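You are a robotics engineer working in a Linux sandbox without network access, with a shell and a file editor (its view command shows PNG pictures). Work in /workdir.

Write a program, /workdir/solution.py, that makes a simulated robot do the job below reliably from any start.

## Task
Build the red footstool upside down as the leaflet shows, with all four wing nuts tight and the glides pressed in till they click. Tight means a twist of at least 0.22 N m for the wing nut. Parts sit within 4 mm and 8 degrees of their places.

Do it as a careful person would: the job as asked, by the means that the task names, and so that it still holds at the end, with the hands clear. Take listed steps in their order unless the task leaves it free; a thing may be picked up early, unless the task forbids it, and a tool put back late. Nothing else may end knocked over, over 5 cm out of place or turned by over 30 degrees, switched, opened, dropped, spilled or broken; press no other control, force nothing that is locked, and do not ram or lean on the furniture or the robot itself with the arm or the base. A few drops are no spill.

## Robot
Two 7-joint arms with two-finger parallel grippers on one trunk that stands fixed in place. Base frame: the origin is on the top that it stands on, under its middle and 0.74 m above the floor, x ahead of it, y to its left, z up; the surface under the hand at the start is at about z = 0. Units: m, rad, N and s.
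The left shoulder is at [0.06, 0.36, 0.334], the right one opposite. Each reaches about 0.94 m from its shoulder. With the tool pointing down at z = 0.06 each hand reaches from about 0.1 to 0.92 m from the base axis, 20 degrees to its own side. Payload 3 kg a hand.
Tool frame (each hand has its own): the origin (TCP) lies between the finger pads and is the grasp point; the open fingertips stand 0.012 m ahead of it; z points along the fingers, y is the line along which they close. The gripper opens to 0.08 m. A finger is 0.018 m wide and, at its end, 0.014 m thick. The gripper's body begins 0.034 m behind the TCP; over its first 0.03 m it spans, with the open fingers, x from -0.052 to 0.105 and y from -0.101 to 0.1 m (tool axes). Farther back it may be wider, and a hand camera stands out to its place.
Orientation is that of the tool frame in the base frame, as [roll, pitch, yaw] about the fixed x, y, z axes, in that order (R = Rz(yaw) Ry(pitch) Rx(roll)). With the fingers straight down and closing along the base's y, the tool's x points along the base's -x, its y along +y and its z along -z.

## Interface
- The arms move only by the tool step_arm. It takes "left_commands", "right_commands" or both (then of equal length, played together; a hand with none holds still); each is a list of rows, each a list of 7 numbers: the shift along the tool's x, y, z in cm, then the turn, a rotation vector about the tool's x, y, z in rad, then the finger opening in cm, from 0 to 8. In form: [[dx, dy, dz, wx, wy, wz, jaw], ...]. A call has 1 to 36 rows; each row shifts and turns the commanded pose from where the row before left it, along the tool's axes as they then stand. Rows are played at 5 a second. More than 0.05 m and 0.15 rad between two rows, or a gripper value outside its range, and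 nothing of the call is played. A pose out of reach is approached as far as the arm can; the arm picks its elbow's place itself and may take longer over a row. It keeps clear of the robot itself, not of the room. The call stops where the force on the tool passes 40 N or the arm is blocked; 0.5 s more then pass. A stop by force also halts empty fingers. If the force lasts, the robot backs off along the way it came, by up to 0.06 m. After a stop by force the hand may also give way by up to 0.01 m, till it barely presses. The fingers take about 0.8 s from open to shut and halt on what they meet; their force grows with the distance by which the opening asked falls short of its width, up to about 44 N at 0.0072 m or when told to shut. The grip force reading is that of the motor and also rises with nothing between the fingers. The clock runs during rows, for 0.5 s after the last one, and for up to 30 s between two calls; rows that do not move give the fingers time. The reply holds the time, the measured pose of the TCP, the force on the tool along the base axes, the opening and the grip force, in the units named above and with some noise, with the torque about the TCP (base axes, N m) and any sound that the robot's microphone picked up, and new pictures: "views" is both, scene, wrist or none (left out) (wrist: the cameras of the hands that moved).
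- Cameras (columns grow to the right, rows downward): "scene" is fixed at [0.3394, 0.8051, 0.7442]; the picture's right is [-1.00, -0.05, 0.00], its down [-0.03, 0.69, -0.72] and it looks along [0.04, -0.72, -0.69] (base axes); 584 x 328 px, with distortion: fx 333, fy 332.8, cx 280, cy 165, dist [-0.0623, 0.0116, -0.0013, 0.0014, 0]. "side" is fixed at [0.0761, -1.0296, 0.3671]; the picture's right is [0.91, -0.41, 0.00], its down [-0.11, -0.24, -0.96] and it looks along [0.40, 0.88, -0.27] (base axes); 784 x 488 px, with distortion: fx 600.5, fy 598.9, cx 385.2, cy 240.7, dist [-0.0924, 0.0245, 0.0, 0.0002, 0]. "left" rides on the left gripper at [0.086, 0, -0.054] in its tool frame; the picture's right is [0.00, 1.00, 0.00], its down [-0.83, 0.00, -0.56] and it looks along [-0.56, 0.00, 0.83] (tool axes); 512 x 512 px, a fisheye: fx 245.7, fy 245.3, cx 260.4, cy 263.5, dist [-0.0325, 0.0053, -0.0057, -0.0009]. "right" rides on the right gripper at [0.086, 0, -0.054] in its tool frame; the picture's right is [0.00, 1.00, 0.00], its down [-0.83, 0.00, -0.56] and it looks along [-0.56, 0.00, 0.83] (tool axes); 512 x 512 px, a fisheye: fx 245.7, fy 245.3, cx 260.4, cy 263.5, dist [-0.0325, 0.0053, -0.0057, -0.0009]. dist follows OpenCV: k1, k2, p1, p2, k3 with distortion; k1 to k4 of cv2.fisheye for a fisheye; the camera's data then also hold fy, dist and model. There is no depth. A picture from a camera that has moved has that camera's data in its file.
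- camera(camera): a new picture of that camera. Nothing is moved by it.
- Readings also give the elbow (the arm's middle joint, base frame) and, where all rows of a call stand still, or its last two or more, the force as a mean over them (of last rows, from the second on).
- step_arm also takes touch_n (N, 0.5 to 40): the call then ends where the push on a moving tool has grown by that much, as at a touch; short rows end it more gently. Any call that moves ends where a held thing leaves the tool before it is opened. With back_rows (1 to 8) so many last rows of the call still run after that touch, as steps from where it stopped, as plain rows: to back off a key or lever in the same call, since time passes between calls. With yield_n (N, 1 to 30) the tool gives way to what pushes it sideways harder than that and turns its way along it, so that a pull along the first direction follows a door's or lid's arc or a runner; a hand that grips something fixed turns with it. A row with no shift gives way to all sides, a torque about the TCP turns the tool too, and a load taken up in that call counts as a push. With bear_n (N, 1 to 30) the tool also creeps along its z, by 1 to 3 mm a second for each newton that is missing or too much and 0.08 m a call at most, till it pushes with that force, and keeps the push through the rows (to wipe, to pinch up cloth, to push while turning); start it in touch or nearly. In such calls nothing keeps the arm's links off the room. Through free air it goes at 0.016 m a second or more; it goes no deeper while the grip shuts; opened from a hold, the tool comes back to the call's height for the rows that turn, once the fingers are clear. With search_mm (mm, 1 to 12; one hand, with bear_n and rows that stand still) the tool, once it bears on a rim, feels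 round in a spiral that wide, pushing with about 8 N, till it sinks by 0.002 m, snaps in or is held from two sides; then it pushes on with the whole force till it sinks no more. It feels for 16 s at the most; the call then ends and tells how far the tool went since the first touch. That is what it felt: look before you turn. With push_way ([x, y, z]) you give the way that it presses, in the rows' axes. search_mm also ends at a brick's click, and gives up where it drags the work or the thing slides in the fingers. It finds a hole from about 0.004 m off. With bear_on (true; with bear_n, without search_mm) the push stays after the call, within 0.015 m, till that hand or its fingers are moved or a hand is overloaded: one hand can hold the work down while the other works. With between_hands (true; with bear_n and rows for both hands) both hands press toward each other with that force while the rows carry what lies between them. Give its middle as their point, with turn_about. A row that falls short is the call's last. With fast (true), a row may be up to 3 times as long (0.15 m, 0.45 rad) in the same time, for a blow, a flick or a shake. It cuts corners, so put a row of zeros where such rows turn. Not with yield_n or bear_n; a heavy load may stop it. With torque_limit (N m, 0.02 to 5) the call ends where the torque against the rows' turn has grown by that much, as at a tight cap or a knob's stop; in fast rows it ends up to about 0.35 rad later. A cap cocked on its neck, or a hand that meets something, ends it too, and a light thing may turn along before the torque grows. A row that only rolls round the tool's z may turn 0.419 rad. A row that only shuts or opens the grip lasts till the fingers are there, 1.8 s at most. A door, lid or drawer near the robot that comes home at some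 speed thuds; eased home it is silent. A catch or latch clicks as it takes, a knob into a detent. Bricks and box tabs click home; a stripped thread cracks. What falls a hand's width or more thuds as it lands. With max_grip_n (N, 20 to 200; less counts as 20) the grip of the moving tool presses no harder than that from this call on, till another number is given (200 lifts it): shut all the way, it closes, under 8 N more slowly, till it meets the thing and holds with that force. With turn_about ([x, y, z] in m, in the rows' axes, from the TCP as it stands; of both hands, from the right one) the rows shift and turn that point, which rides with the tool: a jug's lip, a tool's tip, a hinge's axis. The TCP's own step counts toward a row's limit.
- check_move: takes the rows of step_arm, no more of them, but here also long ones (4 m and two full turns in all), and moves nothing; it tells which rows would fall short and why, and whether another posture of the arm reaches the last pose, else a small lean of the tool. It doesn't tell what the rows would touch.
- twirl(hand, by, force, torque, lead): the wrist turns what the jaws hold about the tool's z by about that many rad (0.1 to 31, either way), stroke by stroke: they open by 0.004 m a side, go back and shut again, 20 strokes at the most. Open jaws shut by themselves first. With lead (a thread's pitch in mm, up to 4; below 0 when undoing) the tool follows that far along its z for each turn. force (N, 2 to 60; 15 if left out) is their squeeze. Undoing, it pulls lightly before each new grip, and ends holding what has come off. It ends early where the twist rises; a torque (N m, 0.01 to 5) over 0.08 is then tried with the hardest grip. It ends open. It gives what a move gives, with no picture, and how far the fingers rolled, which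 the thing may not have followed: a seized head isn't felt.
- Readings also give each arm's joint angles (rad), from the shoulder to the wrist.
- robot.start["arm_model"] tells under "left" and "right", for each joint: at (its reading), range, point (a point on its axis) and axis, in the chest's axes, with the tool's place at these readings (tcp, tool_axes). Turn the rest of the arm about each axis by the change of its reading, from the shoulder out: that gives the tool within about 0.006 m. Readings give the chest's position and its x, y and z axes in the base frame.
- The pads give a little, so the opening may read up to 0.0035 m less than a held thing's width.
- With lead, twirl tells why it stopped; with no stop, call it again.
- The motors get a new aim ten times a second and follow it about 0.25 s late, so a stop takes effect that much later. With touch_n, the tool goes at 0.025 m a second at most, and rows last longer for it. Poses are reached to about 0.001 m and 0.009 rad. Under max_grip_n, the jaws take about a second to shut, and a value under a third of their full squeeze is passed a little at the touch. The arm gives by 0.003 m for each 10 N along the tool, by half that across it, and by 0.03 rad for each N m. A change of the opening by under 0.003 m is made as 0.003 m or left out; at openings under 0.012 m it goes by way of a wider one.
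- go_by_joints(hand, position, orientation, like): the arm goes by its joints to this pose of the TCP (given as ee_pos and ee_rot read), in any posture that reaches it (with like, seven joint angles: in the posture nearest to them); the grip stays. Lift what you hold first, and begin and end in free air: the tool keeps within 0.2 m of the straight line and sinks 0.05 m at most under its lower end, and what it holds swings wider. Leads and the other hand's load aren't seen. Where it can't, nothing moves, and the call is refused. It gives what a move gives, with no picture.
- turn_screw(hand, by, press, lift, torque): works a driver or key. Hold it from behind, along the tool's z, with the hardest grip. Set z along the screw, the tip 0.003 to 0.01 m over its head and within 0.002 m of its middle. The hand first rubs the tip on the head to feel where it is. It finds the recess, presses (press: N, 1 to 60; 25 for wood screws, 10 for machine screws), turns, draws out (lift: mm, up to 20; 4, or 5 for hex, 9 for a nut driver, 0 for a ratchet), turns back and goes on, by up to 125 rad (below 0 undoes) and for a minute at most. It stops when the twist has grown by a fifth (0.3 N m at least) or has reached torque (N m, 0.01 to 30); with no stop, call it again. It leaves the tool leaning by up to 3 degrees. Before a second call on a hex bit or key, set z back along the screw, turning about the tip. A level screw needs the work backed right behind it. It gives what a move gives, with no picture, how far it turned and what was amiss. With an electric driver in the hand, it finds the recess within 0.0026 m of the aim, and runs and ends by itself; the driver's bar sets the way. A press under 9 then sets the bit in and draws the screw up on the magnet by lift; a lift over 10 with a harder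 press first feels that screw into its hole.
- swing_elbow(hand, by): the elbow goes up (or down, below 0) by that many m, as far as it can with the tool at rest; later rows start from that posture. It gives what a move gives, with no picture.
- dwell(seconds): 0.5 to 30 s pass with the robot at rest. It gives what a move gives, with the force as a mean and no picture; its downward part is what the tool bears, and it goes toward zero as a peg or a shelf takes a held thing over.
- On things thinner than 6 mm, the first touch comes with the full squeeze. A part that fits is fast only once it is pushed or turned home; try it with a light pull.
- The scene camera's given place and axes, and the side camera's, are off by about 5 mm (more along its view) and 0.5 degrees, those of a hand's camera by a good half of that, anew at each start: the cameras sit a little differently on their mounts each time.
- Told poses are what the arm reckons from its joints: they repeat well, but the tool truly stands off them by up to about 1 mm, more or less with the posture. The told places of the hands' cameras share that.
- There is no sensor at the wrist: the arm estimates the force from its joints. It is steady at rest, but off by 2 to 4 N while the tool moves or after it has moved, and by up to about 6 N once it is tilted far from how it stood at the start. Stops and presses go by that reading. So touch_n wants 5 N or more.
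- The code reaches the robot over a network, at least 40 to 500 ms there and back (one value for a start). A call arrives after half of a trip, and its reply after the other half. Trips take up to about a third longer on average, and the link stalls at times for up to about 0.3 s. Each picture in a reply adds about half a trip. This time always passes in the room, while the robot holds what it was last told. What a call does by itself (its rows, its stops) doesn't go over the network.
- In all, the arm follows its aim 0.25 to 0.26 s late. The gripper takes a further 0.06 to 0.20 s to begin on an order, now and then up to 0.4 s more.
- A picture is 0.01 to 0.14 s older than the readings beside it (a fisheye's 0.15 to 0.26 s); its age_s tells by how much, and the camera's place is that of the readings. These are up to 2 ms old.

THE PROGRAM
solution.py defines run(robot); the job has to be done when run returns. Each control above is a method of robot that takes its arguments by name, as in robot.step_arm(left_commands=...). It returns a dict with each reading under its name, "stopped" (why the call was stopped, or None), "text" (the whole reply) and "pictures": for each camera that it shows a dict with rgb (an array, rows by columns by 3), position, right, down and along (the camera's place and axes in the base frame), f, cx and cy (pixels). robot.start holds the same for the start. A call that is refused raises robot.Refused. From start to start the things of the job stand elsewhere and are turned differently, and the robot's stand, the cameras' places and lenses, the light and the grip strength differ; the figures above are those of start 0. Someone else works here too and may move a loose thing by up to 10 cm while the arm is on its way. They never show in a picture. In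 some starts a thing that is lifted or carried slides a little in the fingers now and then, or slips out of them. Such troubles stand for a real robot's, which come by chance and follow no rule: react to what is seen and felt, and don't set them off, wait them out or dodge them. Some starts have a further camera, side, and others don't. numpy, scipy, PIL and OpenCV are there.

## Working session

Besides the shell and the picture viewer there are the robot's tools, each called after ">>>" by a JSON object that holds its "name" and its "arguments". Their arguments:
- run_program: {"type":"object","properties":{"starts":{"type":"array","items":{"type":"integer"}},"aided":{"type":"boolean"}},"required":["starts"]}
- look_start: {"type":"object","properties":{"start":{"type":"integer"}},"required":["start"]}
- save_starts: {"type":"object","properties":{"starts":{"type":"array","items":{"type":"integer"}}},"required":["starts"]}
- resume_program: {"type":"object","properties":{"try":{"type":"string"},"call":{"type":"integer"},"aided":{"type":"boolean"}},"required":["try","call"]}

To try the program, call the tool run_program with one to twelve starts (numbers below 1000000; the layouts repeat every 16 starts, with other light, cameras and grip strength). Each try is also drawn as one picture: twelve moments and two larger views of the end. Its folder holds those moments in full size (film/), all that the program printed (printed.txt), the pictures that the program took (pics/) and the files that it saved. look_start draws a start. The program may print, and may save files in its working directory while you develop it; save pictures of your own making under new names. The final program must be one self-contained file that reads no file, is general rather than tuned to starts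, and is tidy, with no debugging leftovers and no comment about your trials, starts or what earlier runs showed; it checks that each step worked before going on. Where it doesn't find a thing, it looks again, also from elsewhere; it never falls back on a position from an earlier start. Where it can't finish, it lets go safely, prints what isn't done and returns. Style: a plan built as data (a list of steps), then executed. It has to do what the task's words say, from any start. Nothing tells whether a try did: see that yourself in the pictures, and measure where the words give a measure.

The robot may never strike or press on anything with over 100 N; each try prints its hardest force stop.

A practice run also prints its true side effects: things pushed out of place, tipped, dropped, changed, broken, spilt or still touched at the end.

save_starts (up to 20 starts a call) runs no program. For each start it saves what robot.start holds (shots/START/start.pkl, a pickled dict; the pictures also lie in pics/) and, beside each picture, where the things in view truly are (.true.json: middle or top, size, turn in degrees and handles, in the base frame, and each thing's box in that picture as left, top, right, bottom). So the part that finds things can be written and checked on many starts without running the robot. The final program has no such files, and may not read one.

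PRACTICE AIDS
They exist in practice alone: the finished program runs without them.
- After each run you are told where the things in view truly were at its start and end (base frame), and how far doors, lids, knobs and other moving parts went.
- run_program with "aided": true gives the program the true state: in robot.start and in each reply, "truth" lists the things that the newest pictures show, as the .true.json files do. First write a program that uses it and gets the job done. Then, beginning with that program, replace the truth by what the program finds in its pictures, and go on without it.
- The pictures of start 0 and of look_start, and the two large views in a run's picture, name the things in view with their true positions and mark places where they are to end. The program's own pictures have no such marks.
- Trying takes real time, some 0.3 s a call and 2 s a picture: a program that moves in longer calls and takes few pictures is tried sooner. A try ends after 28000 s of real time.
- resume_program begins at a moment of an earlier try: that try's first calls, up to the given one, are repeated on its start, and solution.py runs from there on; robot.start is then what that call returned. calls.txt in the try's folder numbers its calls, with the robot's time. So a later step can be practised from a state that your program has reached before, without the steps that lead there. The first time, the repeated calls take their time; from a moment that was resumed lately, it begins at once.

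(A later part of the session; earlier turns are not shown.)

```bash
cd /workdir; cat src/80_job.py
```

```text
# ---------------------------------------------------------------- taking parts and setting them in

HOPS = np.concatenate([np.zeros((2, 3)), ring(6)[[0, 3, 1, 4, 2, 5]] * 0.0013, ring(4) * 0.0025])
PADS = np.array([(x, 0, z) for x in (-7, 0, 7) for z in (-8, 0, 9)]) * MM
SLIPS = [(slide, swing, 0.85) for slide in (0, 0.011, 0.022) for swing in (0, -0.27, 0.27)] \
    + [(0, side * swing, 0.5) for swing in (0.5, 0.75, 1, 1.25, 1.5) for side in (-1, 1)]  # and the score that makes each needless
STANDS = {shape: [UPRIGHT] + [resting(shape, Y, angle) for angle in angles] for shape, angles in (
    (LEG, ()), (LONG_RAIL, (90, -90)), (NOTCHED_RAIL, (90, -90)), (LONG_CLEAT, ()), (SHORT_CLEAT, ()), (NUT, ()), (GLIDE, (50, 90)))}


class Builder(Workplace):
    """Moves parts from the table into the stool."""

    def __init__(self, robot):
        super().__init__(robot)
        self.mishaps, self.clicked, self.upset = [], set(), False

    def target(self, seat):
        return (self.built[seat.base] if seat.base else self.top).T @ seat.T

    def sits(self, body, seat):
        T = inv(self.target(seat)) @ twins(body)[0]
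        return any(np.less(gap(T, turned(Z, a * DEG)), (0.004, 0.2)).all() for a in seat.turns)

    def spots(self, body, any_rest=False):
        """Sites where a part may be set down to be taken anew: on free stretches of the table, a nut also on a leg."""
        shape, skyline = body.shape, Skyline([b for b in self.bodies + self.fixed if b is not self.active.held], self.arms)
        rests = RESTS.get(shape, [UPRIGHT] + LYING)
        present = min(rests, key=lambda rest: norm(rest[2, :3] - twins(body)[0][2, :3]))
        rests = [(rest, 0.6 * (rest is not UPRIGHT)) for rest in STANDS[shape]]
        rests += [(present, 0.6)] * (any_rest and not any(np.allclose(present, rest) for rest in STANDS[shape]))
        if any_rest and body is self.active.held:  # at a pinch it is let go just as it hangs
            hanging = hand_down((0, 0, 0)) @ self.active.in_hand
            rests.append((raised(hanging, 0.002 - apply(hand_down((0, 0, 0)), self.active.solids.corners)[:, 2].min()), 8))
        xs, ys = np.arange(0.16, 0.62, 0.02), np.arange(self.ends[0] + 0.14, self.ends[1] - 0.14, 0.02)
        places, sites = np.stack(np.meshgrid(xs, ys, [0]), -1).reshape(-1, 3), []
        tall, low = skyline.distances(0.04), skyline.distances(0.003)
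        worth = np.minimum(tall, 2 * low).clip(max=0.15)[skyline.cells(places)] - 0.08 * np.abs(places[:, 1])
        for _ in range(5):
            place, cramped = places[worth.argmax()], 0.15 - tall[skyline.cells(places[worth.argmax()])].clip(max=0.15)
            worth[norm(places - place) < 0.15] = -2
            for (rest, cost), yaw in itertools.product(rests, ROUND):
                T = laid(shape, rest, place, yaw)
                if low[skyline.cells(apply(T, shape.cloud))].min() > 0.015:
                    sites += [Site(T, drop=drop, cost=cost + drop / 0.012 + 20 * cramped * any_rest)
                              for drop in ((0, 0.006, 0.012, 0.018) if shape is GLIDE else (0, 0.003))]
        if shape is NUT and not any_rest:
            sites += [Site(self.built[seat].T @ seat_pose(0, 0, LEG_TOP, yaw), cost=0.4) for seat in LEG_SEATS for yaw in ROUND]
        return sites

    def planner(self, parts, bodies=None):
        return Planner({arm: self.room(arm, bodies) for arm in self.arms}, self.active, parts, self.mishaps)

    def choose(self, seats):
        """The next move towards one of the seats; parts that lie awkwardly go first, while there is most room."""
        shape = seats[0].shape
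        goals = [Site(self.target(seat) @ turned(Z, a * DEG), seat.high, drop, 10 * drop, seat=seat)
                 for seat in seats for a in seat.turns for drop in seat.drops]
        bodies = [self.active.held] if self.active.held else self.loose(shape)
        misplaced = [b for b in bodies if any(overlap(b, Body(shape, goal.T)) > 0.05 for goal in goals)]
        awkward = [b for b in bodies if twins(b)[0][2, 2] < 0.9]
        for group in [misplaced] if misplaced else [awkward, [b for b in bodies if b not in awkward]]:
            move = group and self.planner(group).best(goals, lambda: self.spots(group[0]))
            if move:
                return move
        return None

    def see(self, body, views):
        """Fits a loose part anew, which has to be about where it was."""
        free, others = ON_TABLE if on_table(body) else leeway(1.5, 1.5), [b for b in self.things if b is not body]
        seen = slid(self.refit(body, views, free, 3 * free), views, others, 3 * free)
        if seen.score < 0.32:
            self.lose(body)
            raise Trouble(f'the {body.shape.name} is not where it was')
        if body.shape is LEG:
            turn_to_slots(seen, views, others, bias=0.5)
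        body.T, body.score = seen.T, seen.score

    def see_held(self, arm, view, carried=True):
        """Measures how the part sits in the fingers, where it may have slid and swung if it was carried; tells whether that is known."""
        shape, others = arm.held.shape, [b for b in self.things if b is not arm.held]
        if len(Trace(arm.held, view, others, 0)) < 8:  # a leg hides it
            return True
        wide, down = leeway((4, 0.4, 4), (0.7, 5, 1.5), arm.T), unit(-arm.T[2, :3] * (1, 0, 1))
        best = self.refit(arm.held, [view], leeway((1.5, 0.4, 1), (0.7, 1.5, 1.5), arm.T), wide)
        best = slid(best, [view], others, wide) if carried else best
        best.score += 0.1
        if shape is NUT:  # the jaws turn its wings
            guesses = [(arm.in_hand @ turned(Z, angle * DEG), 0.85) for angle in range(-48, 49, 8)]
        else:
            guesses = [(turned(Y, swing) @ pose(down * slide) @ arm.in_hand, enough) for slide, swing, enough in SLIPS]
        for in_hand, enough in guesses if carried and shape is not GLIDE else ():
            if best.score < enough and (shape is NUT or shape.solids.distance(apply(inv(in_hand), PADS)).min() < 0):
                seen = fit(Body(shape, arm.T @ in_hand), [view], others, wide)
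                inside = -hand_solids(arm.width).nearest(apply(inv(arm.T) @ seen.T, shape.cloud))
                if seen.score > max(best.score, 0.95 - enough) and inside < (0.002 if shape is NUT else 0.006):
                    best = seen
        arm.held.score = best.score
        if best.score > 0.25:
            arm.held.T, arm.in_hand = best.T, inv(arm.T) @ best.T
        return best.score > 0.33 or shape is GLIDE

    def draw_off(self, arm):
        """Draws the held part off an arm's base, on which it would drag as it is lifted."""
        out = np.concatenate([apply(arm.held.T, arm.held.shape.cloud) - a.chain.shoulder for a in self.arms]) * (1, 1, 0)
        out = out[norm(out).argmin()]
        T = pose(unit(out) * (0.083 - norm(out)) + 0.004 * Z) @ arm.aim
        if norm(out) < 0.078 and self.room(arm).shaft(T, HOVER, arm.solids) < np.inf:
            arm.feel(T)

    def take(self, move):
        """Takes a part and lifts it; tells False, with nothing done, where it stands too far from where it was thought to."""
        arm, grasp, site = move.arm, move.grasp, move.start.site
        body, site.body.T = site.body, site.T
        arm.fingers(grasp.width + SPARE)
        self.travel(arm, move.start.posture)
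        for high in (0.03, 0):
            self.see(body, [self.look(arm)])
            if np.greater(gap(body.T @ grasp.T, site.T @ grasp.T), (0.006, 0.15)).any():
                self.mishaps.append(site.T @ grasp.T)
                arm.rise()
                return False
            arm.feel(raised(body.T @ grasp.T, high))
        arm.fingers(0)
        if arm.empty or not 0.6 * (HUB_LOW * MM if body.shape is NUT else grasp.width) < arm.width < grasp.width + 0.004:
            raise Trouble(f'the fingers missed the {body.shape.name}')
        arm.held, arm.in_hand = body, inv(grasp.T)
        self.draw_off(arm)
        arm.rise()
        if not self.see_held(arm, self.look(arm)):
            arm.move(raised(arm.aim, (site.T @ grasp.T - arm.aim)[2, 3]), 0.02, touch_n=8)
            self.leave(arm, site.T)
            self.mishaps.append(site.T @ grasp.T)
            raise Trouble(f'the {body.shape.name} did not sit in the fingers as it should')
        return True

    def leave(self, arm, T):
        """Lets go of the held part, withdraws, and looks whether it stays in this pose."""
        body = arm.held
        arm.let_go()
        body.T = T
        arm.rise()
        return body, self.look(arm)

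    def set_down(self, move):
        arm, site = move.arm, move.goal.site
        self.travel(arm, move.goal.posture)
        known = self.see_held(arm, self.look(arm))
        goal = site.T @ inv(arm.in_hand)
        if known:
            arm.feel(raised(goal, site.drop + 0.008))
        arm.move(raised(goal, site.drop or -0.002), 0.006 if known else 0.015, touch_n=6 if known else 10)
        body, view = self.leave(arm, site.T)
        self.see(body, [view])

    def put_aside(self, body):
        """Takes a part, unless one is held already, and sets it down in the open."""
        body = self.active.held or body
        spots = self.spots(body, any_rest=True)
        move = spots and self.planner([body]).best(spots, list)
        if not move:
            raise NoRoom(f'the {body.shape.name} cannot be set aside')
        if move.arm.held or self.take(move):
            self.set_down(move)

    def rake(self, part):
        """Pushes a part towards the open with the end of a rail or a cleat, and looks where it has got to."""
        nook = Nook(self.planner([part]))
        options = (([b for b in self.loose(shape) if b is not part], list(nook.sites(shape))) for shape in RAKES)
        moves = [self.planner(rakes).best(sites, list) for rakes, sites in options if rakes and sites]
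        move = min(filter(None, moves), key=lambda move: move.cost, default=None)
        if not move:
            raise NoRoom(f'the {part.shape.name} cannot be raked out')
        arm, site = move.arm, move.goal.site
        if not self.take(move):
            return
        self.travel(arm, move.goal.posture)
        known = self.see_held(arm, self.look(arm))
        goal = raised(site.T, site.drop) @ inv(arm.in_hand)
        if known and np.less(gap(goal, site.T @ move.grasp.T), (0.03, 0.15)).all():
            arm.reach(raised(goal, move.goal.high), 0.05)
            arm.feel(goal)
            arm.move(pose(site.slide) @ goal, 0.025, touch_n=20)
            arm.move(pose(unit(site.slide) * -0.004) @ arm.aim)
            arm.rise()
            part.T = site.result
            self.mishaps.append(goal)
        self.put_aside(arm.held)
        self.review(part.middle)

    def loosen(self, part):
        """Takes a step towards getting a part into the open: sets it or a neighbour aside, or rakes it out."""
        gaps = {b: part.shape.solids.distance(apply(inv(part.T) @ b.T, b.shape.cloud)).min() for b in self.loose(*PARTS)} | {part: -1}
        ways = [(gaps[b], self.put_aside, b) for b in gaps if gaps[b] < 0.15] + [(0.04, self.rake, part)]
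        for _, action, body in sorted(ways, key=lambda way: way[0]):
            with contextlib.suppress(NoRoom):
                return action(body)
            if self.active.held:
                break
        raise NoRoom(f'the {part.shape.name} is out of reach')

    def make_room(self, targets):
        """Moves those parts to the open that are shut in, or that the stool would shut in."""
        given_up = []
        for _ in range(16):
            bodies = [Body(seat.shape, self.target(seat)) for seat in LEG_SEATS + LONG_RAIL_SEATS + NOTCHED_RAIL_SEATS]
            bodies += [b for b in self.bodies if b.shape not in PARTS]
            parts = (b for b in self.loose(*PARTS) if b not in given_up)
            part = self.active.held or next((b for b in parts if self.planner([b], bodies + [b]).ease() > 4), None)
            if not part:
                break
            try:
                self.loosen(part)
            except NoRoom:
                given_up.append(part)
        return targets[0]

    def see_base(self, seat, view):
        """Fits anew what a seat belongs to."""
        seen = self.see_top([view])
        if seat.base:
            leg = self.refit(self.built[seat.base], [view], leeway((1.5, 1.5, 0.7), (0.7, 0.7, 1)))
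            if leg.score > 0.4:
                self.built[seat.base].T, seen = leg.T, True
        if not seen:
            raise Trouble('the stool is not where it was')

    def push_in(self, arm, goal, seat, drop):
        """Lowers the held part into its seat by feel; tells whether it went in."""
        for force in (8, 20):
            arm.move(raised(goal, drop or -0.002 - force / 3000), 0.008, touch_n=force)
            high = arm.T[2, 3] - goal[2, 3]
            if seat.shape is NUT:
                arm.move(raised(arm.aim, 0.007), 0.005, touch_n=7)
                return arm.T[2, 3] - goal[2, 3] - high < 0.003 and abs(high) < 0.006
            if high < drop + 0.003 or high > seat.stages[-1] - 0.003:
                break
        return high < drop + 0.003

    def wiggle_in(self, arm, goal, seat, stage):
        """Circles a long part down past an edge, on which it would swing unfelt; tells whether both its ends are in."""
        circle = [pose(way * 0.002) @ raised(goal, stage + 0.0025 - k * 0.0002) for k, way in enumerate(np.tile(ring(6), (5, 1)))]
        arm.play(circle + [raised(goal, stage - h) for h in (0.004, 0.005, 0.006)], touch_n=14)
        known = self.see_held(arm, self.look(arm), carried=False)
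        ends = apply(inv(self.target(seat)) @ twins(arm.held)[0], np.outer((-1, 1), X * seat.shape.cloud[:, 0].max()))
        return known and ends[:, 2].max() < stage - 0.0025

    def insert(self, move):
        """Brings the held part into a seat, unless what is seen on the way calls for another plan."""
        arm, site, seat = move.arm, move.goal.site, move.goal.site.seat
        turn, stages, hops = inv(self.target(seat)) @ site.T, list(seat.stages), list(HOPS)

        def sight():
            view = self.look(arm)
            if not self.see_held(arm, view):
                raise Trouble(f'the {seat.shape.name} is not to be seen in the fingers')
            self.see_base(seat, view)
            return aim()

        def aim():
            return pose(hops[0]) @ self.target(seat) @ turn @ inv(arm.in_hand)

        def astray(goal, leeway):
            return np.greater(gap(goal, site.T @ move.grasp.T), leeway).any()

        self.travel(arm, move.goal.posture)
        goal, clicks = sight(), arm.clicks
        if astray(goal, (0.005, 0.08)):
            return
        arm.reach(raised(goal, move.goal.high + site.drop))
        arm.feel(raised(goal, stages[0] + 0.008))
        goal = sight()
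        while stages:
            if astray(goal, (0.008, 0.15)):
                return arm.rise()
            arm.feel(raised(goal, stages[0] + 0.004))
            passed = seat.shape not in LONG_PARTS or self.wiggle_in(arm, goal, seat, stages[0])
            if passed and (len(stages) > 1 or self.push_in(arm, aim(), seat, site.drop)):
                goal, stages = aim(), stages[1:]
                continue
            arm.reach(raised(goal, stages[0] + 0.005), 0.03)
            if len(hops) == 1:
                arm.rise()
                self.mishaps.append(site.T @ move.grasp.T)
                self.put_aside(arm.held)
                raise Trouble(f'the {seat.shape.name} does not go in')
            hops.pop(0)
            goal = sight()
        self.clicked |= {seat} if arm.clicks > clicks else set()
        body, view = self.leave(arm, self.target(seat) @ turn)
        self.see_base(seat, view)
        body.T = self.target(seat) @ turn
        self.see_seated(body, seat, view)

    def see_seated(self, body, seat, view):
        """Fits a part that was left in a seat; where one view does not show it there, more are taken."""
        if seat.shape is GLIDE:
            there = likeness('pale', view.read(view.project(body.middle + ring(8) * 0.003 + Z * 0.005))).mean() > 0.6
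        else:
            leeways = [leeway((1, 1, 0.2), (0.3, 0.3, 1.5))] + [leeway((2, 2, 10), (4, 4, 2))] * (seat.shape in LONG_PARTS)
            seen = self.refit(body, [view], *leeways)
            if seat.shape is not NUT and not (seen.score > 0.45 and self.sits(seen, seat)):
                seen = self.refit(body, [view] + self.look_around(body.middle), *leeways)
            body.T, there = seen.T, seen.score > 0.42 or seat.shape is NUT
        if not there:
            self.lose(body)
            raise Trouble(f'the {seat.shape.name} is not to be seen in its place')

    def set_in(self, seats):
        """Fills one of the seats, and gives that seat once its part has been seen in it."""
        shape = seats[0].shape
        for attempt in range(10):
            if self.active.held and self.active.held.shape is not shape:
                self.put_aside(self.active.held)
            if not self.active.held:
                for body, seat in itertools.product(self.loose(shape), seats):
                    if self.sits(body, seat):
                        self.built[seat] = body
                        return seat
                if self.lacks(shape) and not (attempt and self.loose(shape)):
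                    self.find(shape, 3 if self.loose(shape) else 8)
                    continue
            if not self.loose(shape):
                raise Trouble(f'no {shape.name} is to be seen')
            move = self.choose(seats)
            if not move:
                self.loosen(self.active.held or self.loose(shape)[attempt % len(self.loose(shape))])
            elif move.arm.held or self.take(move):
                (self.insert if move.goal.site.seat else self.set_down)(move)
        raise Trouble(f'the {shape.name} does not get to its place')

    def see_slots(self, leg, views):
        """Makes sure of the sides on which a leg has its slots, with more views where these leave a doubt."""
        if turn_to_slots(copy.copy(leg), views, [b for b in self.things if b is not leg]) < 0.6:
            views = views + self.look_around(leg.middle)
        turn_to_slots(leg, views, self.things, bias=0.1)

    def check_slots(self, groups):
        """Looks whether each leg has its slots inward, and sets it in anew where it has not."""
        for seat in groups[0]:
            if seat not in self.built:
                self.set_in([seat])
        views = self.look_around(self.top.middle)
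        for seat in groups[0]:
            self.see_slots(self.built[seat], views)
            if not self.sits(self.built[seat], seat):
                del self.built[seat]
                raise Trouble('a leg has its slots the wrong way')
        return groups[0]

    def lay_out(self, shapes):
        """Finds the top and the parts."""
        views = self.survey()
        for shape in PARTS:
            self.find(shape, 2)
        for leg in self.loose(LEG):
            self.see_slots(leg, views)
        return shapes[0]

    def recover(self):
        """After trouble: frees the hand, withdraws it, and looks what has become of the things around it."""
        arm, self.upset = self.active, False
        place = arm.T[:3, 3]
        if arm.held and arm.empty:
            self.lose(arm.held)
            arm.held = None
        elif arm.width > arm.opening + 0.002 and not arm.held:
            arm.let_go()
        if arm.ceiling > place[2] + 0.01:
            self.mishaps.append(arm.aim)
        arm.rise()
        if arm.held and not self.see_held(arm, self.look(arm)):
            self.put_aside(arm.held)
        if self.bodies:
            self.review(place)

    def stand_back(self, postures):
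        """Sets down what a hand still holds, and parks both arms."""
        if self.active.held:
            self.put_aside(self.active.held)
        self.travel(self.active, postures[0])
        return postures[0]
```

```bash
cd /workdir; cat src/70_shop.py; cat src/90_plan.py
```

```text
# ---------------------------------------------------------------- the workplace: what is known of it, and looking at it

STAND = Shape('stand', None, [rod(108, (0, 64), at(-3)), rod(80, (64, 90), at(-3)), box((-105, 73), 56, (88, 112)),
                              box(56, 56, (0, 900), at(-3, 0, 105) @ turned(Y, -0.25)),
                              *(box((-95, 68), 192, (0, 20), at(0, y)) for y in (-360, 360))], step=0.008)  # with the arms' feet
HEAD = Shape('head', None, [box((-400, -20), 260, (760, 1250))], step=0.02)
UNSEEN = Shape('unseen', None, [box((-100, 860), 1700, (230, 232)), box((600, 860), 1100, (300, 302))], step=0.02)
NEXT_TABLE = Shape('next table', None, [box((-50, 800), 340, (60, 62)), box((540, 800), 270, (0, 280))], step=0.015)
SURVEY = [((0.60, 0.36, 0.36), 30, 25), ((0.45, 0.10, 0.34), -80, 20), ((0.22, 0.05, 0.36), -80, 34),
          ((0.44, 0.12, 0.34), 80, 10), ((0.35, 0.54, 0.34), 80, 30)]  # the left hand's place, yaw and pitch
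LOOKOUTS = [np.array([x, y, 0]) for x in (0.14, 0.36, 0.56) for y in (-0.55, -0.28, 0, 0.28, 0.55)]
PARKED = np.array([1.05, -0.8, 0, 0.9, 0, 1.6, -0.5])
PARTS = [LEG, LONG_RAIL, LONG_CLEAT, SHORT_CLEAT, NOTCHED_RAIL, NUT, GLIDE]
SEEN = 0.5  # the score from which a thing counts as found


class Workplace:
    """The two arms and the things on the table."""

    def __init__(self, robot):
        self.arms, self.rng = [Arm(robot, hand) for hand in HANDS], np.random.default_rng(0)
        self.active, self.bodies, self.built = self.arms[0], [], {}
        self.fixed = [Body(shape, np.eye(4)) for shape in (STAND, HEAD, UNSEEN)]
        self.ends = -0.72, 0.72
        self.hints = []   # bodies that may be where the missing things are
        self.lost = {}    # where a thing of each shape was last missed
        self.visits = []  # the places that have been searched since

    @property
    def top(self):
        return next(b for b in self.bodies if b.shape is TOP)

    @property
    def things(self):
        return self.bodies + self.fixed[:1]

    def loose(self, *shapes):
        return [b for shape in shapes for b in self.bodies if b.shape is shape and b not in self.built.values()]

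    def lacks(self, shape):
        return sum(b.shape is shape for b in self.bodies) < STOCK[shape]

    def lose(self, body):
        self.bodies.remove(body)
        self.hints.append(Body(body.shape, body.T, 1.0))
        self.lost[body.shape], self.visits = body.middle, []

    def other(self, arm):
        return self.arms[1 - self.arms.index(arm)]

    def room(self, arm, bodies=None):
        """What the arm has to keep clear of while the other one is parked."""
        other = copy.copy(self.other(arm))
        other.q = PARKED
        return Room(arm, other, [b for b in bodies or self.bodies if b is not arm.held] + self.fixed)

    def follow_path(self, arm, q):
        for _ in range(6):
            room = Room(arm, self.other(arm), [b for b in self.bodies if b is not arm.held] + self.fixed)
            path = Passage(room, arm.q, q, arm.gripper, arm.load, self.rng).search() if np.abs(arm.q - q).max() > 0.01 else []
            if path is None:
                break
            if all(arm.swing(station, room) for station in path) or np.less(gap(arm.T, arm.chain.frames(q)[7]), (0.003, 0.03)).all():
                return
        arm.barred.append(q)
        raise Trouble(f'the {arm.hand} arm finds no free path')

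    def travel(self, arm, q):
        """Brings the arm to a posture, once the other one is parked."""
        if np.abs(self.other(arm).q - PARKED).max() > 0.3:
            self.follow_path(self.other(arm), PARKED)
        self.active = arm
        self.follow_path(arm, q)

    def look(self, arm, load=None):
        reply = arm.play([arm.aim] * 2, views='wrist')
        balls = [np.column_stack([a.chain.balls(a.chain.frames(a.q)), BALL_RADIUS])[:-3 if a is arm else None] for a in self.arms]
        balls += [BASE_BALLS + (*a.chain.shoulder[:2], 0, 0) for a in self.arms]
        balls.append(np.column_stack([apply(self.other(arm).T, HAND_BALLS[:, :3]), HAND_BALLS[:, 3]]))
        if arm.hand not in reply['pictures']:
            raise Trouble(f'the {arm.hand} camera gave no picture')
        return View(reply['pictures'][arm.hand], arm.lens, arm.T, arm.width, np.concatenate(balls), load)

    def look_from(self, arm, q):
        self.travel(arm, q)
        return self.look(arm, arm.load)

    def look_around(self, place, high=0.24):
        """Up to three views of a place from different sides, by the hand that suits it best."""
        choices = []
        for arm in [self.active] if self.active.held else self.arms:
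            room, solids, stops = self.room(arm), arm.solids, []
            for yaw, (lean, rise) in itertools.product(ROUND, ((0.4, 0), (0.6, 0.08))):
                T = hand_down((*place[:2], high + rise), yaw * DEG) @ pose((lean * (high + rise + 0.054) - 0.086, 0, 0))
                cost, q = room.posture(T, 0, arm.gripper, arm.q) if room.around_tool(T, solids) > 0.02 else (np.inf, None)
                stops += [(cost + 4 * rise + 0.25 * np.abs(q - arm.q).max(), apply(T, (0.086, 0, 0)), q)] if cost < 3 else []
            chosen = [min(stops, key=lambda stop: stop[0])] if stops else []
            while chosen and len(chosen) < 3:
                chosen.append(min(stops, key=lambda s: s[0] - 20 * min(0.6 * high, *(norm(s[1] - c[1]) for c in chosen))))
            if chosen:
                spread = min(norm(a[1] - b[1]) for a, b in itertools.combinations(chosen, 2))
                choices.append((sum(c[0] for c in chosen) - 30 * min(spread, 0.6 * high) + (arm is not self.active), arm, chosen))
        if not choices:
            raise Trouble('no hand reaches a place to look from')
        _, arm, chosen = min(choices, key=lambda choice: choice[0])
        order = min(itertools.permutations(q for _, _, q in chosen), key=lambda qs: np.abs(np.diff([arm.q, *qs], axis=0)).max(1).sum())
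        return [self.look_from(arm, q) for q in order]

    def search(self, shapes, views, low=(-1, -1, 0), high=(1, 1, 0.22), least=SEEN):
        """Searches the views for the missing things of these shapes, within a box on the table."""
        region = np.maximum(low, (-0.1, self.ends[0], 0)), np.minimum(high, (WALL, self.ends[1], 1))
        self.hints += discover(shapes, views, self.bodies, self.fixed[:1], region, self.rng, least)
        self.hints = [hint for hint in self.hints if self.lacks(hint.shape)]

    def refit(self, body, views, *leeways):
        """Fits a known body anew, with a later leeway only where that matches clearly better; gives the fitted copy."""
        others = [b for b in self.things if b is not body]
        trials = [fit(Body(body.shape, body.T), views, others, free) for free in leeways]
        return tumbled(max(enumerate(trials), key=lambda trial: trial[1].score - 0.08 * trial[0])[1], views, others)

    def shift_top(self, T):
        for body in self.built.values():
            body.T = T @ inv(self.top.T) @ body.T
        self.top.T = T

    def see_top(self, views):
        """Fits the top anew, and moves what is built on it along; tells whether it was seen."""
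        self.shift_top(pose((*self.top.T[:2, 3], 0), Z * yaw_of(self.top.T)))
        stool = [self.top, *self.built.values()]
        others = [b for b in self.things if b not in stool]
        rough = fit(Body(Assembly(stool), self.top.T), views, others, leeway((6, 6, 0.7), (0.2, 0.2, 2)))
        stayed, moved = (fit(Body(TOP, T), views, others + stool[1:], leeway((1, 1, 0.5), (0.2, 0.2, 0.3)), coarse=False)
                         for T in (self.top.T, rough.T))
        shifted = stayed.score < 0.7 and np.greater(gap(rough.T, self.top.T), (0.003, 0.02)).any()
        seen = moved if shifted or moved.score > stayed.score + 0.08 else stayed
        if max(seen.score, rough.score) > 0.4:
            self.shift_top(seen.T)
        return max(seen.score, rough.score) > 0.4

    def find_top(self, views):
        """Looks for the top anywhere on the table."""
        found = []
        discover([TOP], views, found, self.fixed[:1], ((0, -0.6, 0.05), (0.8, 0.6, 0.085)), self.rng, 0.2)
        if not found:
            raise Trouble('the top is not to be seen')
        return found[0]

    def review(self, place, high=0.24):
        """Looks around a place, checks the things that should be there, and searches it for those that are missing."""
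        self.visits.append(place * (1, 1, 0))
        views = self.look_around(place, high)
        if norm(place[:2] - self.top.T[:2, 3]) < 0.25 and not self.see_top(views) and not self.active.held:
            T = self.find_top(views).T
            self.shift_top(T @ turned(Z, np.pi * (T[:3, 0] @ self.top.T[:3, 0] < 0)))
            self.see_top(views)
        for body in [b for b in self.loose(*PARTS, PLATE, BAR) if b is not self.active.held]:
            others = [b for b in self.things if b is not body]
            if norm(body.middle[:2] - place[:2]) < 0.2 and sum(v.shows(body.middle[None], others)[0] for v in views) > 1:
                seen = self.refit(body, views, ON_TABLE if on_table(body) else ANYHOW)
                body.T = seen.T
                if seen.score < SEEN - 0.1:
                    self.lose(body)
        self.hints = [hint for hint in self.hints if norm(hint.middle[:2] - place[:2]) > 0.06]
        self.search([PLATE, BAR] + PARTS, views, (*(place[:2] - 0.3), 0), (*(place[:2] + 0.3), 0.26))
        return views

    def find(self, shape, effort):
        """Looks for what is lacking of a shape at so many places at the most, the likeliest first."""
        last = self.lost.get(shape, self.top.middle)
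        for k in range(effort):
            hint = max((h for h in self.hints if h.shape is shape and h.score > 0.3), key=lambda h: h.score, default=None)
            if not self.lacks(shape):
                return
            if hint and k % 3 < 2:
                self.hints.remove(hint)
                self.review(hint.middle, 0.24 if k == 0 else 0.16)
            else:
                self.review(min(LOOKOUTS, key=lambda place: norm(place - last) + sum(norm(place - v) < 0.1 for v in self.visits)))

    def survey(self):
        """Finds the things on the table, and how the cameras sit on the hands."""
        views = []
        for arm in self.arms:
            arm.ceiling = 0.36
            arm.rise()
        for arm, side in zip(self.arms, (1, -1)):
            for (x, y, z), yaw, pitch in SURVEY:
                T = hand_down((x, y * side, z), yaw * side * DEG, pitch * DEG)
                views.append(self.look_from(arm, self.room(arm).posture(T, 0, arm.gripper, arm.q)[1]))
            balance(views[-len(SURVEY):])
        self.ends = table_ends(views)
        self.bodies = [self.find_top(views)]
        calibrate(self.bodies, views, self.things, (6, 5, 4, 3, 2.5, 2, 1.5))
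        self.search([LEAFLET], views, (0.4, -1, 0), least=0.3)
        self.search([PLATE, LEG, LONG_RAIL, BAR, LONG_CLEAT, SHORT_CLEAT, NOTCHED_RAIL], views)
        calibrate([b for b in self.bodies if on_table(b) and b.shape is not LEAFLET], views, self.things, (2.5, 2, 1.5, 1.3))
        self.search([NUT, GLIDE], views)
        self.fixed[2:] = [Body(NEXT_TABLE, pose((0, y + 0.22 * np.sign(y), 0))) for y in self.ends]
        return views


# ---------------------------------------------------------------- the plan

class Step(NamedTuple):
    """Its action does the work at one of the targets that are left, checks it, and gives that target."""
    words: str
    action: object
    targets: list
    needed: bool = True


PLAN = [
    Step('find the top and the parts', Fitter.lay_out, [TOP]),
    Step('move parts that would get shut in', Fitter.make_room, [TOP], needed=False),
    Step('set the legs into the sockets, slots inward', Fitter.set_in, LEG_SEATS),
    Step('look whether the slots face inward', Fitter.check_slots, [LEG_SEATS]),
    Step('slide the long rails into the slots', Fitter.set_in, LONG_RAIL_SEATS),
    Step('slide the notched rails into the slots, notch up', Fitter.set_in, NOTCHED_RAIL_SEATS),
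    Step('lay the long cleat over its studs', Fitter.set_in, LONG_CLEAT_SEATS),
    Step('lay the short cleat over its studs', Fitter.set_in, SHORT_CLEAT_SEATS),
    Step('start the wing nuts on the studs', Fitter.set_in, NUT_SEATS),
    Step('tighten the wing nuts', Fitter.tighten, NUT_SEATS),
    Step('set the glides into the legs', Fitter.set_in, GLIDE_SEATS),
    Step('press the glides till they click', Fitter.press, GLIDE_SEATS),
]
LAST_STEP = Step('take the hands clear', Fitter.stand_back, [PARKED])
PATIENCE = 8  # how much trouble one step may meet


def carry_out(shop, step):
    """Does a step, with a new start after each trouble; tells whether it is done."""
    left = list(step.targets)
    for _ in range(len(left) + PATIENCE):
        try:
            if shop.upset:
                shop.recover()
            done = step.action(shop, left)
            left = [target for target in left if target is not done]
        except Trouble as trouble:
            print(f'{step.words}: {trouble}')
            shop.upset = True
        if not left:
            return True
    return False


def run(robot):
    shop = Fitter(robot)
    undone = list(itertools.dropwhile(lambda step: carry_out(shop, step) or not step.needed, PLAN))
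    if not carry_out(shop, LAST_STEP):
        undone.append(LAST_STEP)
    print('Not done: ' + '; '.join(step.words for step in undone) if undone else 'The footstool is built.')
```

```bash
cd /workdir; cat src/00_head.py src/25_parts.py src/75_seats.py src/78_rake.py
```

```text
"""Builds the red footstool upside down, as its leaflet shows."""
import contextlib
import copy
import itertools
import re
from dataclasses import dataclass, field
from typing import NamedTuple

import cv2
import numpy as np
from scipy import ndimage
from scipy.spatial import cKDTree
from scipy.spatial.transform import Rotation

cv2.setNumThreads(1)
X, Y, Z = np.eye(3)
MM, DEG = 0.001, np.pi / 180
HANDS = ('left', 'right')


# ---------------------------------------------------------------- poses (4 x 4 matrices)

def pose(place=(0, 0, 0), turn=(0, 0, 0)):
    """The pose with this place and this rotation vector."""
    T = np.eye(4)
    T[:3, :3] = cv2.Rodrigues(np.array(turn, float))[0]
    T[:3, 3] = place
    return T


def turned(axis, angle):
    return pose(turn=axis * angle)


def raised(T, height):
    return pose(Z * height) @ T


def inv(T):
    out = np.zeros_like(T)
    out[..., :3, :3] = np.swapaxes(T[..., :3, :3], -1, -2)
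    out[..., :3, 3] = -np.einsum('...ji,...j->...i', T[..., :3, :3], T[..., :3, 3])
    out[..., 3, 3] = 1
    return out


def apply(T, points):
    return np.asarray(points) @ np.swapaxes(T[..., :3, :3], -1, -2) + (T[:3, 3] if T.ndim == 2 else T[..., None, :3, 3])


def rotvec(R):
    return Rotation.from_matrix(R[..., :3, :3]).as_rotvec()


def norm(v):
    return np.sqrt(np.einsum('...i,...i', v, v))


def unit(v):
    return v / np.maximum(norm(v), 1e-12)[..., None]


def gap(A, B):
    """Distance and angle between two poses."""
    return norm(A[:3, 3] - B[:3, 3]), norm(rotvec(inv(A) @ B))


def between(A, B, share):
    """The pose at this share of the straight way from A to B."""
    T = A @ pose(turn=rotvec(inv(A) @ B) * share)
    T[:3, 3] = A[:3, 3] + share * (B[:3, 3] - A[:3, 3])
    return T


def yaw_of(T):
    return np.arctan2(T[1, 0], T[0, 0])


def wrap(angle, period=2 * np.pi):
    return (angle + period / 2) % period - period / 2


def hand_down(place, yaw=0.0, pitch=0.0):
    """A tool pose with the fingers down; pitch lifts the camera, and at yaw 0 the camera is on the robot's side."""
    return pose(place, Z * yaw) @ turned(Y, np.pi) @ turned(Y, pitch)


# ---------------------------------------------------------------- the parts (mm, z up from the foot, as they are built in)

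FELT, FELT_X, FELT_Y, FELT_RIM = 67.2, 275.0, 205.0, 67.4
CORD, CORD_X, CORD_Y, CORD_Z = 8.0, 140.65, 105.7, 65.0
SOCKET_X, SOCKET_Y, SOCKET = 110.0, 75.0, 21.7
STUD, STUD_X, STUD_Y, LOW_STUD, HIGH_STUD = 5.2, 58.0, 40.0, 126.0, 138.0
TENON, TENON_TOP, BLOCK, BLOCK_TOP, LEG_TOP = 20.0, 13.5, 44.0, 62.5, 178.0
SLOT, SLOT_FOOT, SLOT_DEPTH = 9.5, 21.0, 8.0
SHAFT_LOW, SHAFT_HIGH, BEAD, BORE = 28.5, 21.5, 24.3, 5.5
RAIL, RAIL_TOP, TONGUE, TONGUE_FOOT, TONGUE_LENGTH = 16.0, 47.6, 7.4, 10.0, 6.7
NOTCH, NOTCH_FOOT = 26.6, 35.3
CLEAT, CLEAT_TOP, CLEAT_HOLE = 24.0, 11.8, 7.4
HUB_LOW, HUB_HIGH, HUB_TOP, NUT_HOLE, WING, WINGS = 14.0, 12.0, 11.0, 6.0, 3.5, 35.0
STEM, STEM_TOP, CAP, CAP_TOP, SOLE, GLIDE_TOP = 4.0, 11.1, 23.6, 19.2, 17.6, 21.8
PLATE_SIDE, PLATE_TOP, PLATE_PITCH, PLATE_HOLE = 149.5, 20.5, 39.0, 22.8
BAR_LENGTH, BAR_WIDTH, BAR_TOP, BAR_PITCH = 200.0, 36.0, 18.0, 53.5
CORNERS = list(itertools.product((1, -1), repeat=2))
STUDS = [(STUD_X, 0, LOW_STUD), (-STUD_X, 0, LOW_STUD), (0, STUD_Y, HIGH_STUD), (0, -STUD_Y, HIGH_STUD)]


def make_top():
    edges = [e for e in marking(outline(rectangle(FELT_X, FELT_Y), FELT_RIM, step=8), 'red', -1)
             if abs(e.point[0]) < 0.125 or abs(e.point[1]) < 0.09]
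    for i, j in CORNERS:
        edges += marking(outline(rectangle(SOCKET, SOCKET, i * SOCKET_X, j * SOCKET_Y), FELT, step=3), 'wood')
    pieces, girths = [box(286, 216, (0, FELT))], []
    for x, y, z in STUDS:
        pieces.append(rod(STUD, (FELT, z), at(x, y)))
        girths += turning((FELT + 4, STUD), (z - 2, STUD), at(x, y), colour='any')
    for s in (-1, 1):
        for frame, end in ((at(s * CORD_X, 0, CORD_Z) @ turned(X, np.pi / 2), CORD_Y),
                           (at(0, s * CORD_Y, CORD_Z) @ turned(Y, np.pi / 2), CORD_X)):
            girths += turning((15 - end, CORD), (end - 15, CORD), frame, step=8)
    return Shape('top', 'red', pieces, edges, girths)


def make_leg():
    b, s, d = BLOCK / 2, SLOT / 2, BLOCK / 2 - SLOT_DEPTH
    slotted = [(b, b), (s, b), (s, d), (-s, d), (-s, b), (-b, b), (-b, -b), (b, -b), (b, -s), (d, -s), (d, s), (b, s)]
    edges = outline(rectangle(TENON, TENON), 0, -Z) + outline(slotted, BLOCK_TOP) + outline(rectangle(BLOCK, BLOCK), TENON_TOP, -Z)
    edges += uprights(rectangle(TENON, TENON), 0, TENON_TOP) + uprights(rectangle(BLOCK, BLOCK), TENON_TOP, BLOCK_TOP)
    for side, (face, across) in itertools.product((-1, 1), ((X, Y), (Y, X))):
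        foot = face * b + across * side * s
        edges += marking(line(foot + Z * SLOT_FOOT, foot + Z * BLOCK_TOP, face, across * side), 'dark')
    edges += circle(BEAD, LEG_TOP) + marking(circle(BORE, LEG_TOP, count=10), 'dark')
    tall = (TENON_TOP, BLOCK_TOP)
    pieces = [box(TENON, TENON, (0, TENON_TOP)), box((-b, d), (-b, d), tall), box(BLOCK, BLOCK, (TENON_TOP, SLOT_FOOT)),
              box((s, b), (s, b), tall), box((-b, -s), (d, b), tall), box((d, b), (-b, -s), tall),
              rod(SHAFT_LOW, (BLOCK_TOP, 100)), rod(SHAFT_LOW * 0.6 + SHAFT_HIGH * 0.4, (100, 135)), rod(BEAD, (135, LEG_TOP))]
    return Shape('leg', 'wood', pieces, edges, turning((85, SHAFT_LOW), (165, SHAFT_HIGH)))


def make_rail(name, length, notch):
    end, n = length / 2 - TONGUE_LENGTH, notch / 2
    edges = outline(rectangle(2 * end, RAIL), 0, -Z) + uprights(rectangle(2 * end, RAIL), 0, RAIL_TOP)
    pieces = [box(2 * end, RAIL, (0, NOTCH_FOOT))]
    for half in (np.eye(4), turned(Z, np.pi)):
        rim = [(n, -RAIL / 2), (end, -RAIL / 2), (end, -TONGUE / 2), (length / 2, -TONGUE / 2)]
        rim += [(x, -y) for x, y in rim[::-1]]
        part = [e for e in outline(rim, RAIL_TOP) if notch or e.point[0] > 1e-6] + uprights(rim, TONGUE_FOOT, RAIL_TOP, (3, 4))
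        part += [e for e in outline(rectangle(length, TONGUE), TONGUE_FOOT, -Z) if e.point[0] > end * MM]
        if notch:
            part += uprights(rim, NOTCH_FOOT, RAIL_TOP, (0, 7)) + line((-n, RAIL / 2, NOTCH_FOOT), (n, RAIL / 2, NOTCH_FOOT), Z, Y)
        edges += carried(part, half)
        pieces += [box((n, end), RAIL, (0, RAIL_TOP), half), box((end, length / 2), TONGUE, (TONGUE_FOOT, RAIL_TOP), half)]
    return Shape(name, 'wood', pieces, edges)


def make_board(name, length, width, height, holes):
    corners = rectangle(length, width)
    edges = outline(corners, height, step=6) + outline(corners, 0, -Z, step=6) + uprights(corners, 0, height)
    return Shape(name, 'wood', [box(length, width, (0, height))], edges + marking(holes, 'dark'))


def make_cleat(name, length, pitch):
    holes = [e for x in (-pitch, pitch) for z, face in ((CLEAT_TOP, Z), (0, -Z)) for e in circle(CLEAT_HOLE, z, face, x, count=12)]
    return make_board(name, length, CLEAT, CLEAT_TOP, holes)


def make_nut():
    upright = at(0, 0, 0) @ turned(X, np.pi / 2)
    edges = circle(HUB_LOW, 0, -Z, count=12) + circle(HUB_HIGH, HUB_TOP, count=12) + marking(circle(NUT_HOLE, HUB_TOP, count=10), 'dark')
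    pieces = [rod((HUB_LOW + HUB_HIGH) / 2, (0, HUB_TOP))]
    wing = [(6.5, 3), (14, 8), (17.5, 14.5), (16.5, 19.5), (13, 21), (9.5, 19), (5.5, 11)]
    for half in (np.eye(4), turned(Z, np.pi)):
        for s in (-1, 1):
            edges += carried(outline(wing, s * WING / 2, s * Z, step=3, least=1, closed=False), half @ upright)
        pieces += [box(16, WING, 9.5, half @ at(10.5, 0, 12.5) @ turned(Y, -55 * DEG))]
    return Shape('wing nut', 'brass', pieces, edges, turning((0, HUB_LOW), (HUB_TOP, HUB_HIGH), step=3), step=0.002)


def make_glide():
    edges = chamfered(CAP, STEM_TOP, (-90, 0), 'pale', 28) + chamfered(CAP, CAP_TOP, (0, 48), 'pale', 28) \
        + chamfered(SOLE, GLIDE_TOP, (48, 90), 'any', 20)
    pieces = [rod(STEM, (0, STEM_TOP)), rod(CAP, (STEM_TOP, CAP_TOP)), rod(SOLE, (STEM_TOP, GLIDE_TOP))]
    girths = turning((2, STEM), (STEM_TOP, STEM), step=2.5, colour='any') + turning((STEM_TOP, CAP), (CAP_TOP, CAP), step=2.5, colour='pale')
    return Shape('glide', 'white', pieces, edges, girths, step=0.002)


def make_leaflet():
    slope = turned(Y, -60 * DEG)
    pieces = [box((0, 305), 420, (-3, 0), slope), box((0, 268), 420, (0, 3), at(195) @ turned(Y, -99 * DEG))]
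    return Shape('leaflet', 'white', pieces, carried(outline(rectangle(305, 420, 152.5), 0, step=12), slope), step=0.008)


LEAFLET = make_leaflet()
TOP, LEG, NUT, GLIDE = make_top(), make_leg(), make_nut(), make_glide()
LONG_RAIL, NOTCHED_RAIL = make_rail('long rail', 187, 0), make_rail('notched rail', 117, NOTCH)
LONG_CLEAT, SHORT_CLEAT = make_cleat('long cleat', 236, STUD_X), make_cleat('short cleat', 166, STUD_Y)
LONG_PARTS = (LONG_RAIL, NOTCHED_RAIL, LONG_CLEAT, SHORT_CLEAT)
PLATE = make_board('holder plate', PLATE_SIDE, PLATE_SIDE, PLATE_TOP, [
    e for i, j in CORNERS for e in outline(rectangle(PLATE_HOLE, PLATE_HOLE, i * PLATE_PITCH, j * PLATE_PITCH), PLATE_TOP)])
BAR = make_board('holder bar', BAR_LENGTH, BAR_WIDTH, BAR_TOP, [
    e for k in range(4) for e in circle(8, BAR_TOP, Z, (k - 1.5) * BAR_PITCH, count=8)])


# ---------------------------------------------------------------- where the parts go

@dataclass(eq=False)
class Seat:
    """A place in the stool: the part that it takes, and its pose on the top or on the part in the base seat."""
    shape: Shape
    T: np.ndarray
    high: float            # the part is lowered from this far above it,
    stages: tuple          # meets the stool at these heights,
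    drops: tuple = (0.0,)  # and is let go at one of these
    turns: tuple = (0, 180)
    base: object = None


def seat_pose(x, y, z, yaw=0):
    return at(x, y, z) @ turned(Z, yaw * DEG)


LEG_FOOT, RAIL_FOOT, CLEAT_FOOT, CLEAT_RISE, CAUGHT = 55.0, 68.0, 104.0, 12.0, 4.0
ANY_TURN = tuple(range(0, 360, 12))
LEG_SEATS = [Seat(LEG, seat_pose(i * SOCKET_X, j * SOCKET_Y, LEG_FOOT, yaw), 0.04, (0.013,), turns=(0,))
             for i, j, yaw in ((-1, -1, 0), (1, -1, 90), (1, 1, 180), (-1, 1, 270))]
LONG_RAIL_SEATS = [Seat(LONG_RAIL, seat_pose(0, s * SOCKET_Y, RAIL_FOOT), 0.18, (0.0495, 0.0395), (0.0, 0.025)) for s in (-1, 1)]
NOTCHED_RAIL_SEATS = [Seat(NOTCHED_RAIL, seat_pose(s * SOCKET_X, 0, RAIL_FOOT, 90), 0.18, (0.0495, 0.0395), (0.025, 0.032)) for s in (-1, 1)]
LONG_CLEAT_SEATS = [Seat(LONG_CLEAT, seat_pose(0, 0, CLEAT_FOOT), 0.14, (0.022, 0.0116))]
SHORT_CLEAT_SEATS = [Seat(SHORT_CLEAT, seat_pose(0, 0, CLEAT_FOOT + CLEAT_RISE, 90), 0.13, (0.022,))]
NUT_SEATS = [Seat(NUT, seat_pose(x, y, z - CAUGHT), 0.125, (CAUGHT * MM,), turns=ANY_TURN) for x, y, z in STUDS]
GLIDE_SEATS = [Seat(GLIDE, at(z=LEG_TOP - STEM_TOP), 0.035, (STEM_TOP * MM,), (0.004,), ANY_TURN, leg) for leg in LEG_SEATS]


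# ---------------------------------------------------------------- raking a part out of a nook with the end of another

RAKES = {shape: resting(shape, Y, 90) for shape in (LONG_RAIL, LONG_CLEAT, SHORT_CLEAT)}


class Nook:
    """The pushes that bring a part which is shut in towards the open."""

    def __init__(self, planner):
        self.planner, self.part, self.room = planner, planner.bodies[0], planner.rooms[planner.active]
        self.skyline, self.centre = planner.stout_skyline, self.part.middle * (1, 1, 0)
        self.taken = Skyline([b for b in self.room.bodies if b is not self.part], []).full > 0.003
        self.taken |= ndimage.binary_erosion(Skyline([], planner.arms).full, iterations=6)
        self.taken[:self.skyline.cells(-0.03 * X)[0]] = True
        self.tall, self.cloud = self.skyline.distances(0.04).clip(max=0.12), apply(self.part.T, self.part.shape.cloud)
        self.pushes = sorted(self.useful_pushes(), key=lambda push: push[0])[:60]

    def clash(self, shift, way):
        """On how many cells of the map the part runs into things as it is shifted along a way."""
        points = apply(shift, self.cloud)
        cells = self.skyline.cells(points[(points - self.cloud) @ way >= 0])
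        return len(np.unique(np.ravel_multi_index(cells, Skyline.SIZE)[self.taken[cells]]))

    def hardship(self, shift):
        """How hard the part is to take after a shift, and how far from the open: the more and the cheaper the grasps, the less."""
        costs = [self.planner.guess(T, self.skyline) + self.planner.costs for T in twins(Body(self.part.shape, shift @ self.part.T))[:12]]
        room = self.tall[self.skyline.cells(apply(shift, self.cloud))]
        return -np.log(np.exp(-np.array(costs)).sum() + 1e-4) - 25 * (room.mean() + room.max())

    def useful_pushes(self):
        """For each its cost, its way, where across and along that it meets the part, its length, and where it leaves the part."""
        local, radius = self.cloud - self.centre, self.part.shape.radius
        axis, hardship, clash = np.linalg.svd(local[:, :2], False)[2][0], self.hardship(np.eye(4)), self.clash(np.eye(4), X)
        for way in apply(turned(Z, np.arctan2(axis[1], axis[0])), ring(4 if radius > 0.03 else 24)):
            across = np.cross(Z, way)
            half = np.abs(local @ across).max() - 0.015
            for aside in np.linspace(-half, half, 7) if half > 0.02 else [0]:
                behind = (local[np.abs(local @ across - aside) < 0.005] @ way).min(initial=0)
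                point, swing = self.centre + across * aside + way * behind, -aside / (aside ** 2 + behind ** 2 + radius ** 2 / 3)
                for length in (0.025, 0.045, 0.07, 0.1, 0.14):
                    shifts = [pose(point + way * s, Z * swing * s) @ pose(-point) for s in np.arange(length, 0, -0.015)]
                    if max(self.clash(shift, way) for shift in shifts) > clash + 2 or abs(swing * length) > 0.6:
                        break
                    gain = hardship - self.hardship(shifts[0])
                    if gain > 0.6:
                        yield 20 - gain + 25 * length, way, aside, behind, length, shifts[0] @ self.part.T

    def sites(self, rake):
        """Where a rake that hangs end down has room to come down behind the part and to push it."""
        local = self.cloud - self.centre
        for (cost, way, aside, behind, length, result), quarter in itertools.product(self.pushes, range(0, 360, 90)):
            T, across = laid(rake, RAKES[rake], (0, 0), np.arctan2(way[1], way[0]) / DEG + quarter), np.cross(Z, way)
            depth, width = (apply(T, rake.solids.corners) @ np.column_stack([way, across])).max(0)
            middle = aside + np.sign(aside) * (width - 0.005)
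            start = (local[np.abs(local @ across - middle) < width + 0.004] @ way).min() - 0.005
            T, slide = pose(self.centre + across * middle + way * (start - depth)) @ T, way * (length + behind - start)
            if all(self.room.around_tool(pose(slide * share + 0.004 * Z) @ T, rake.solids, [self.part], FAR) > 0.003
                   for share in np.linspace(0, 1, int(length / 0.03) + 2)):
                yield Site(T, 0.07, 0.004, cost + 150 * max(0, 0.014 - width), slide=slide, result=result)
```

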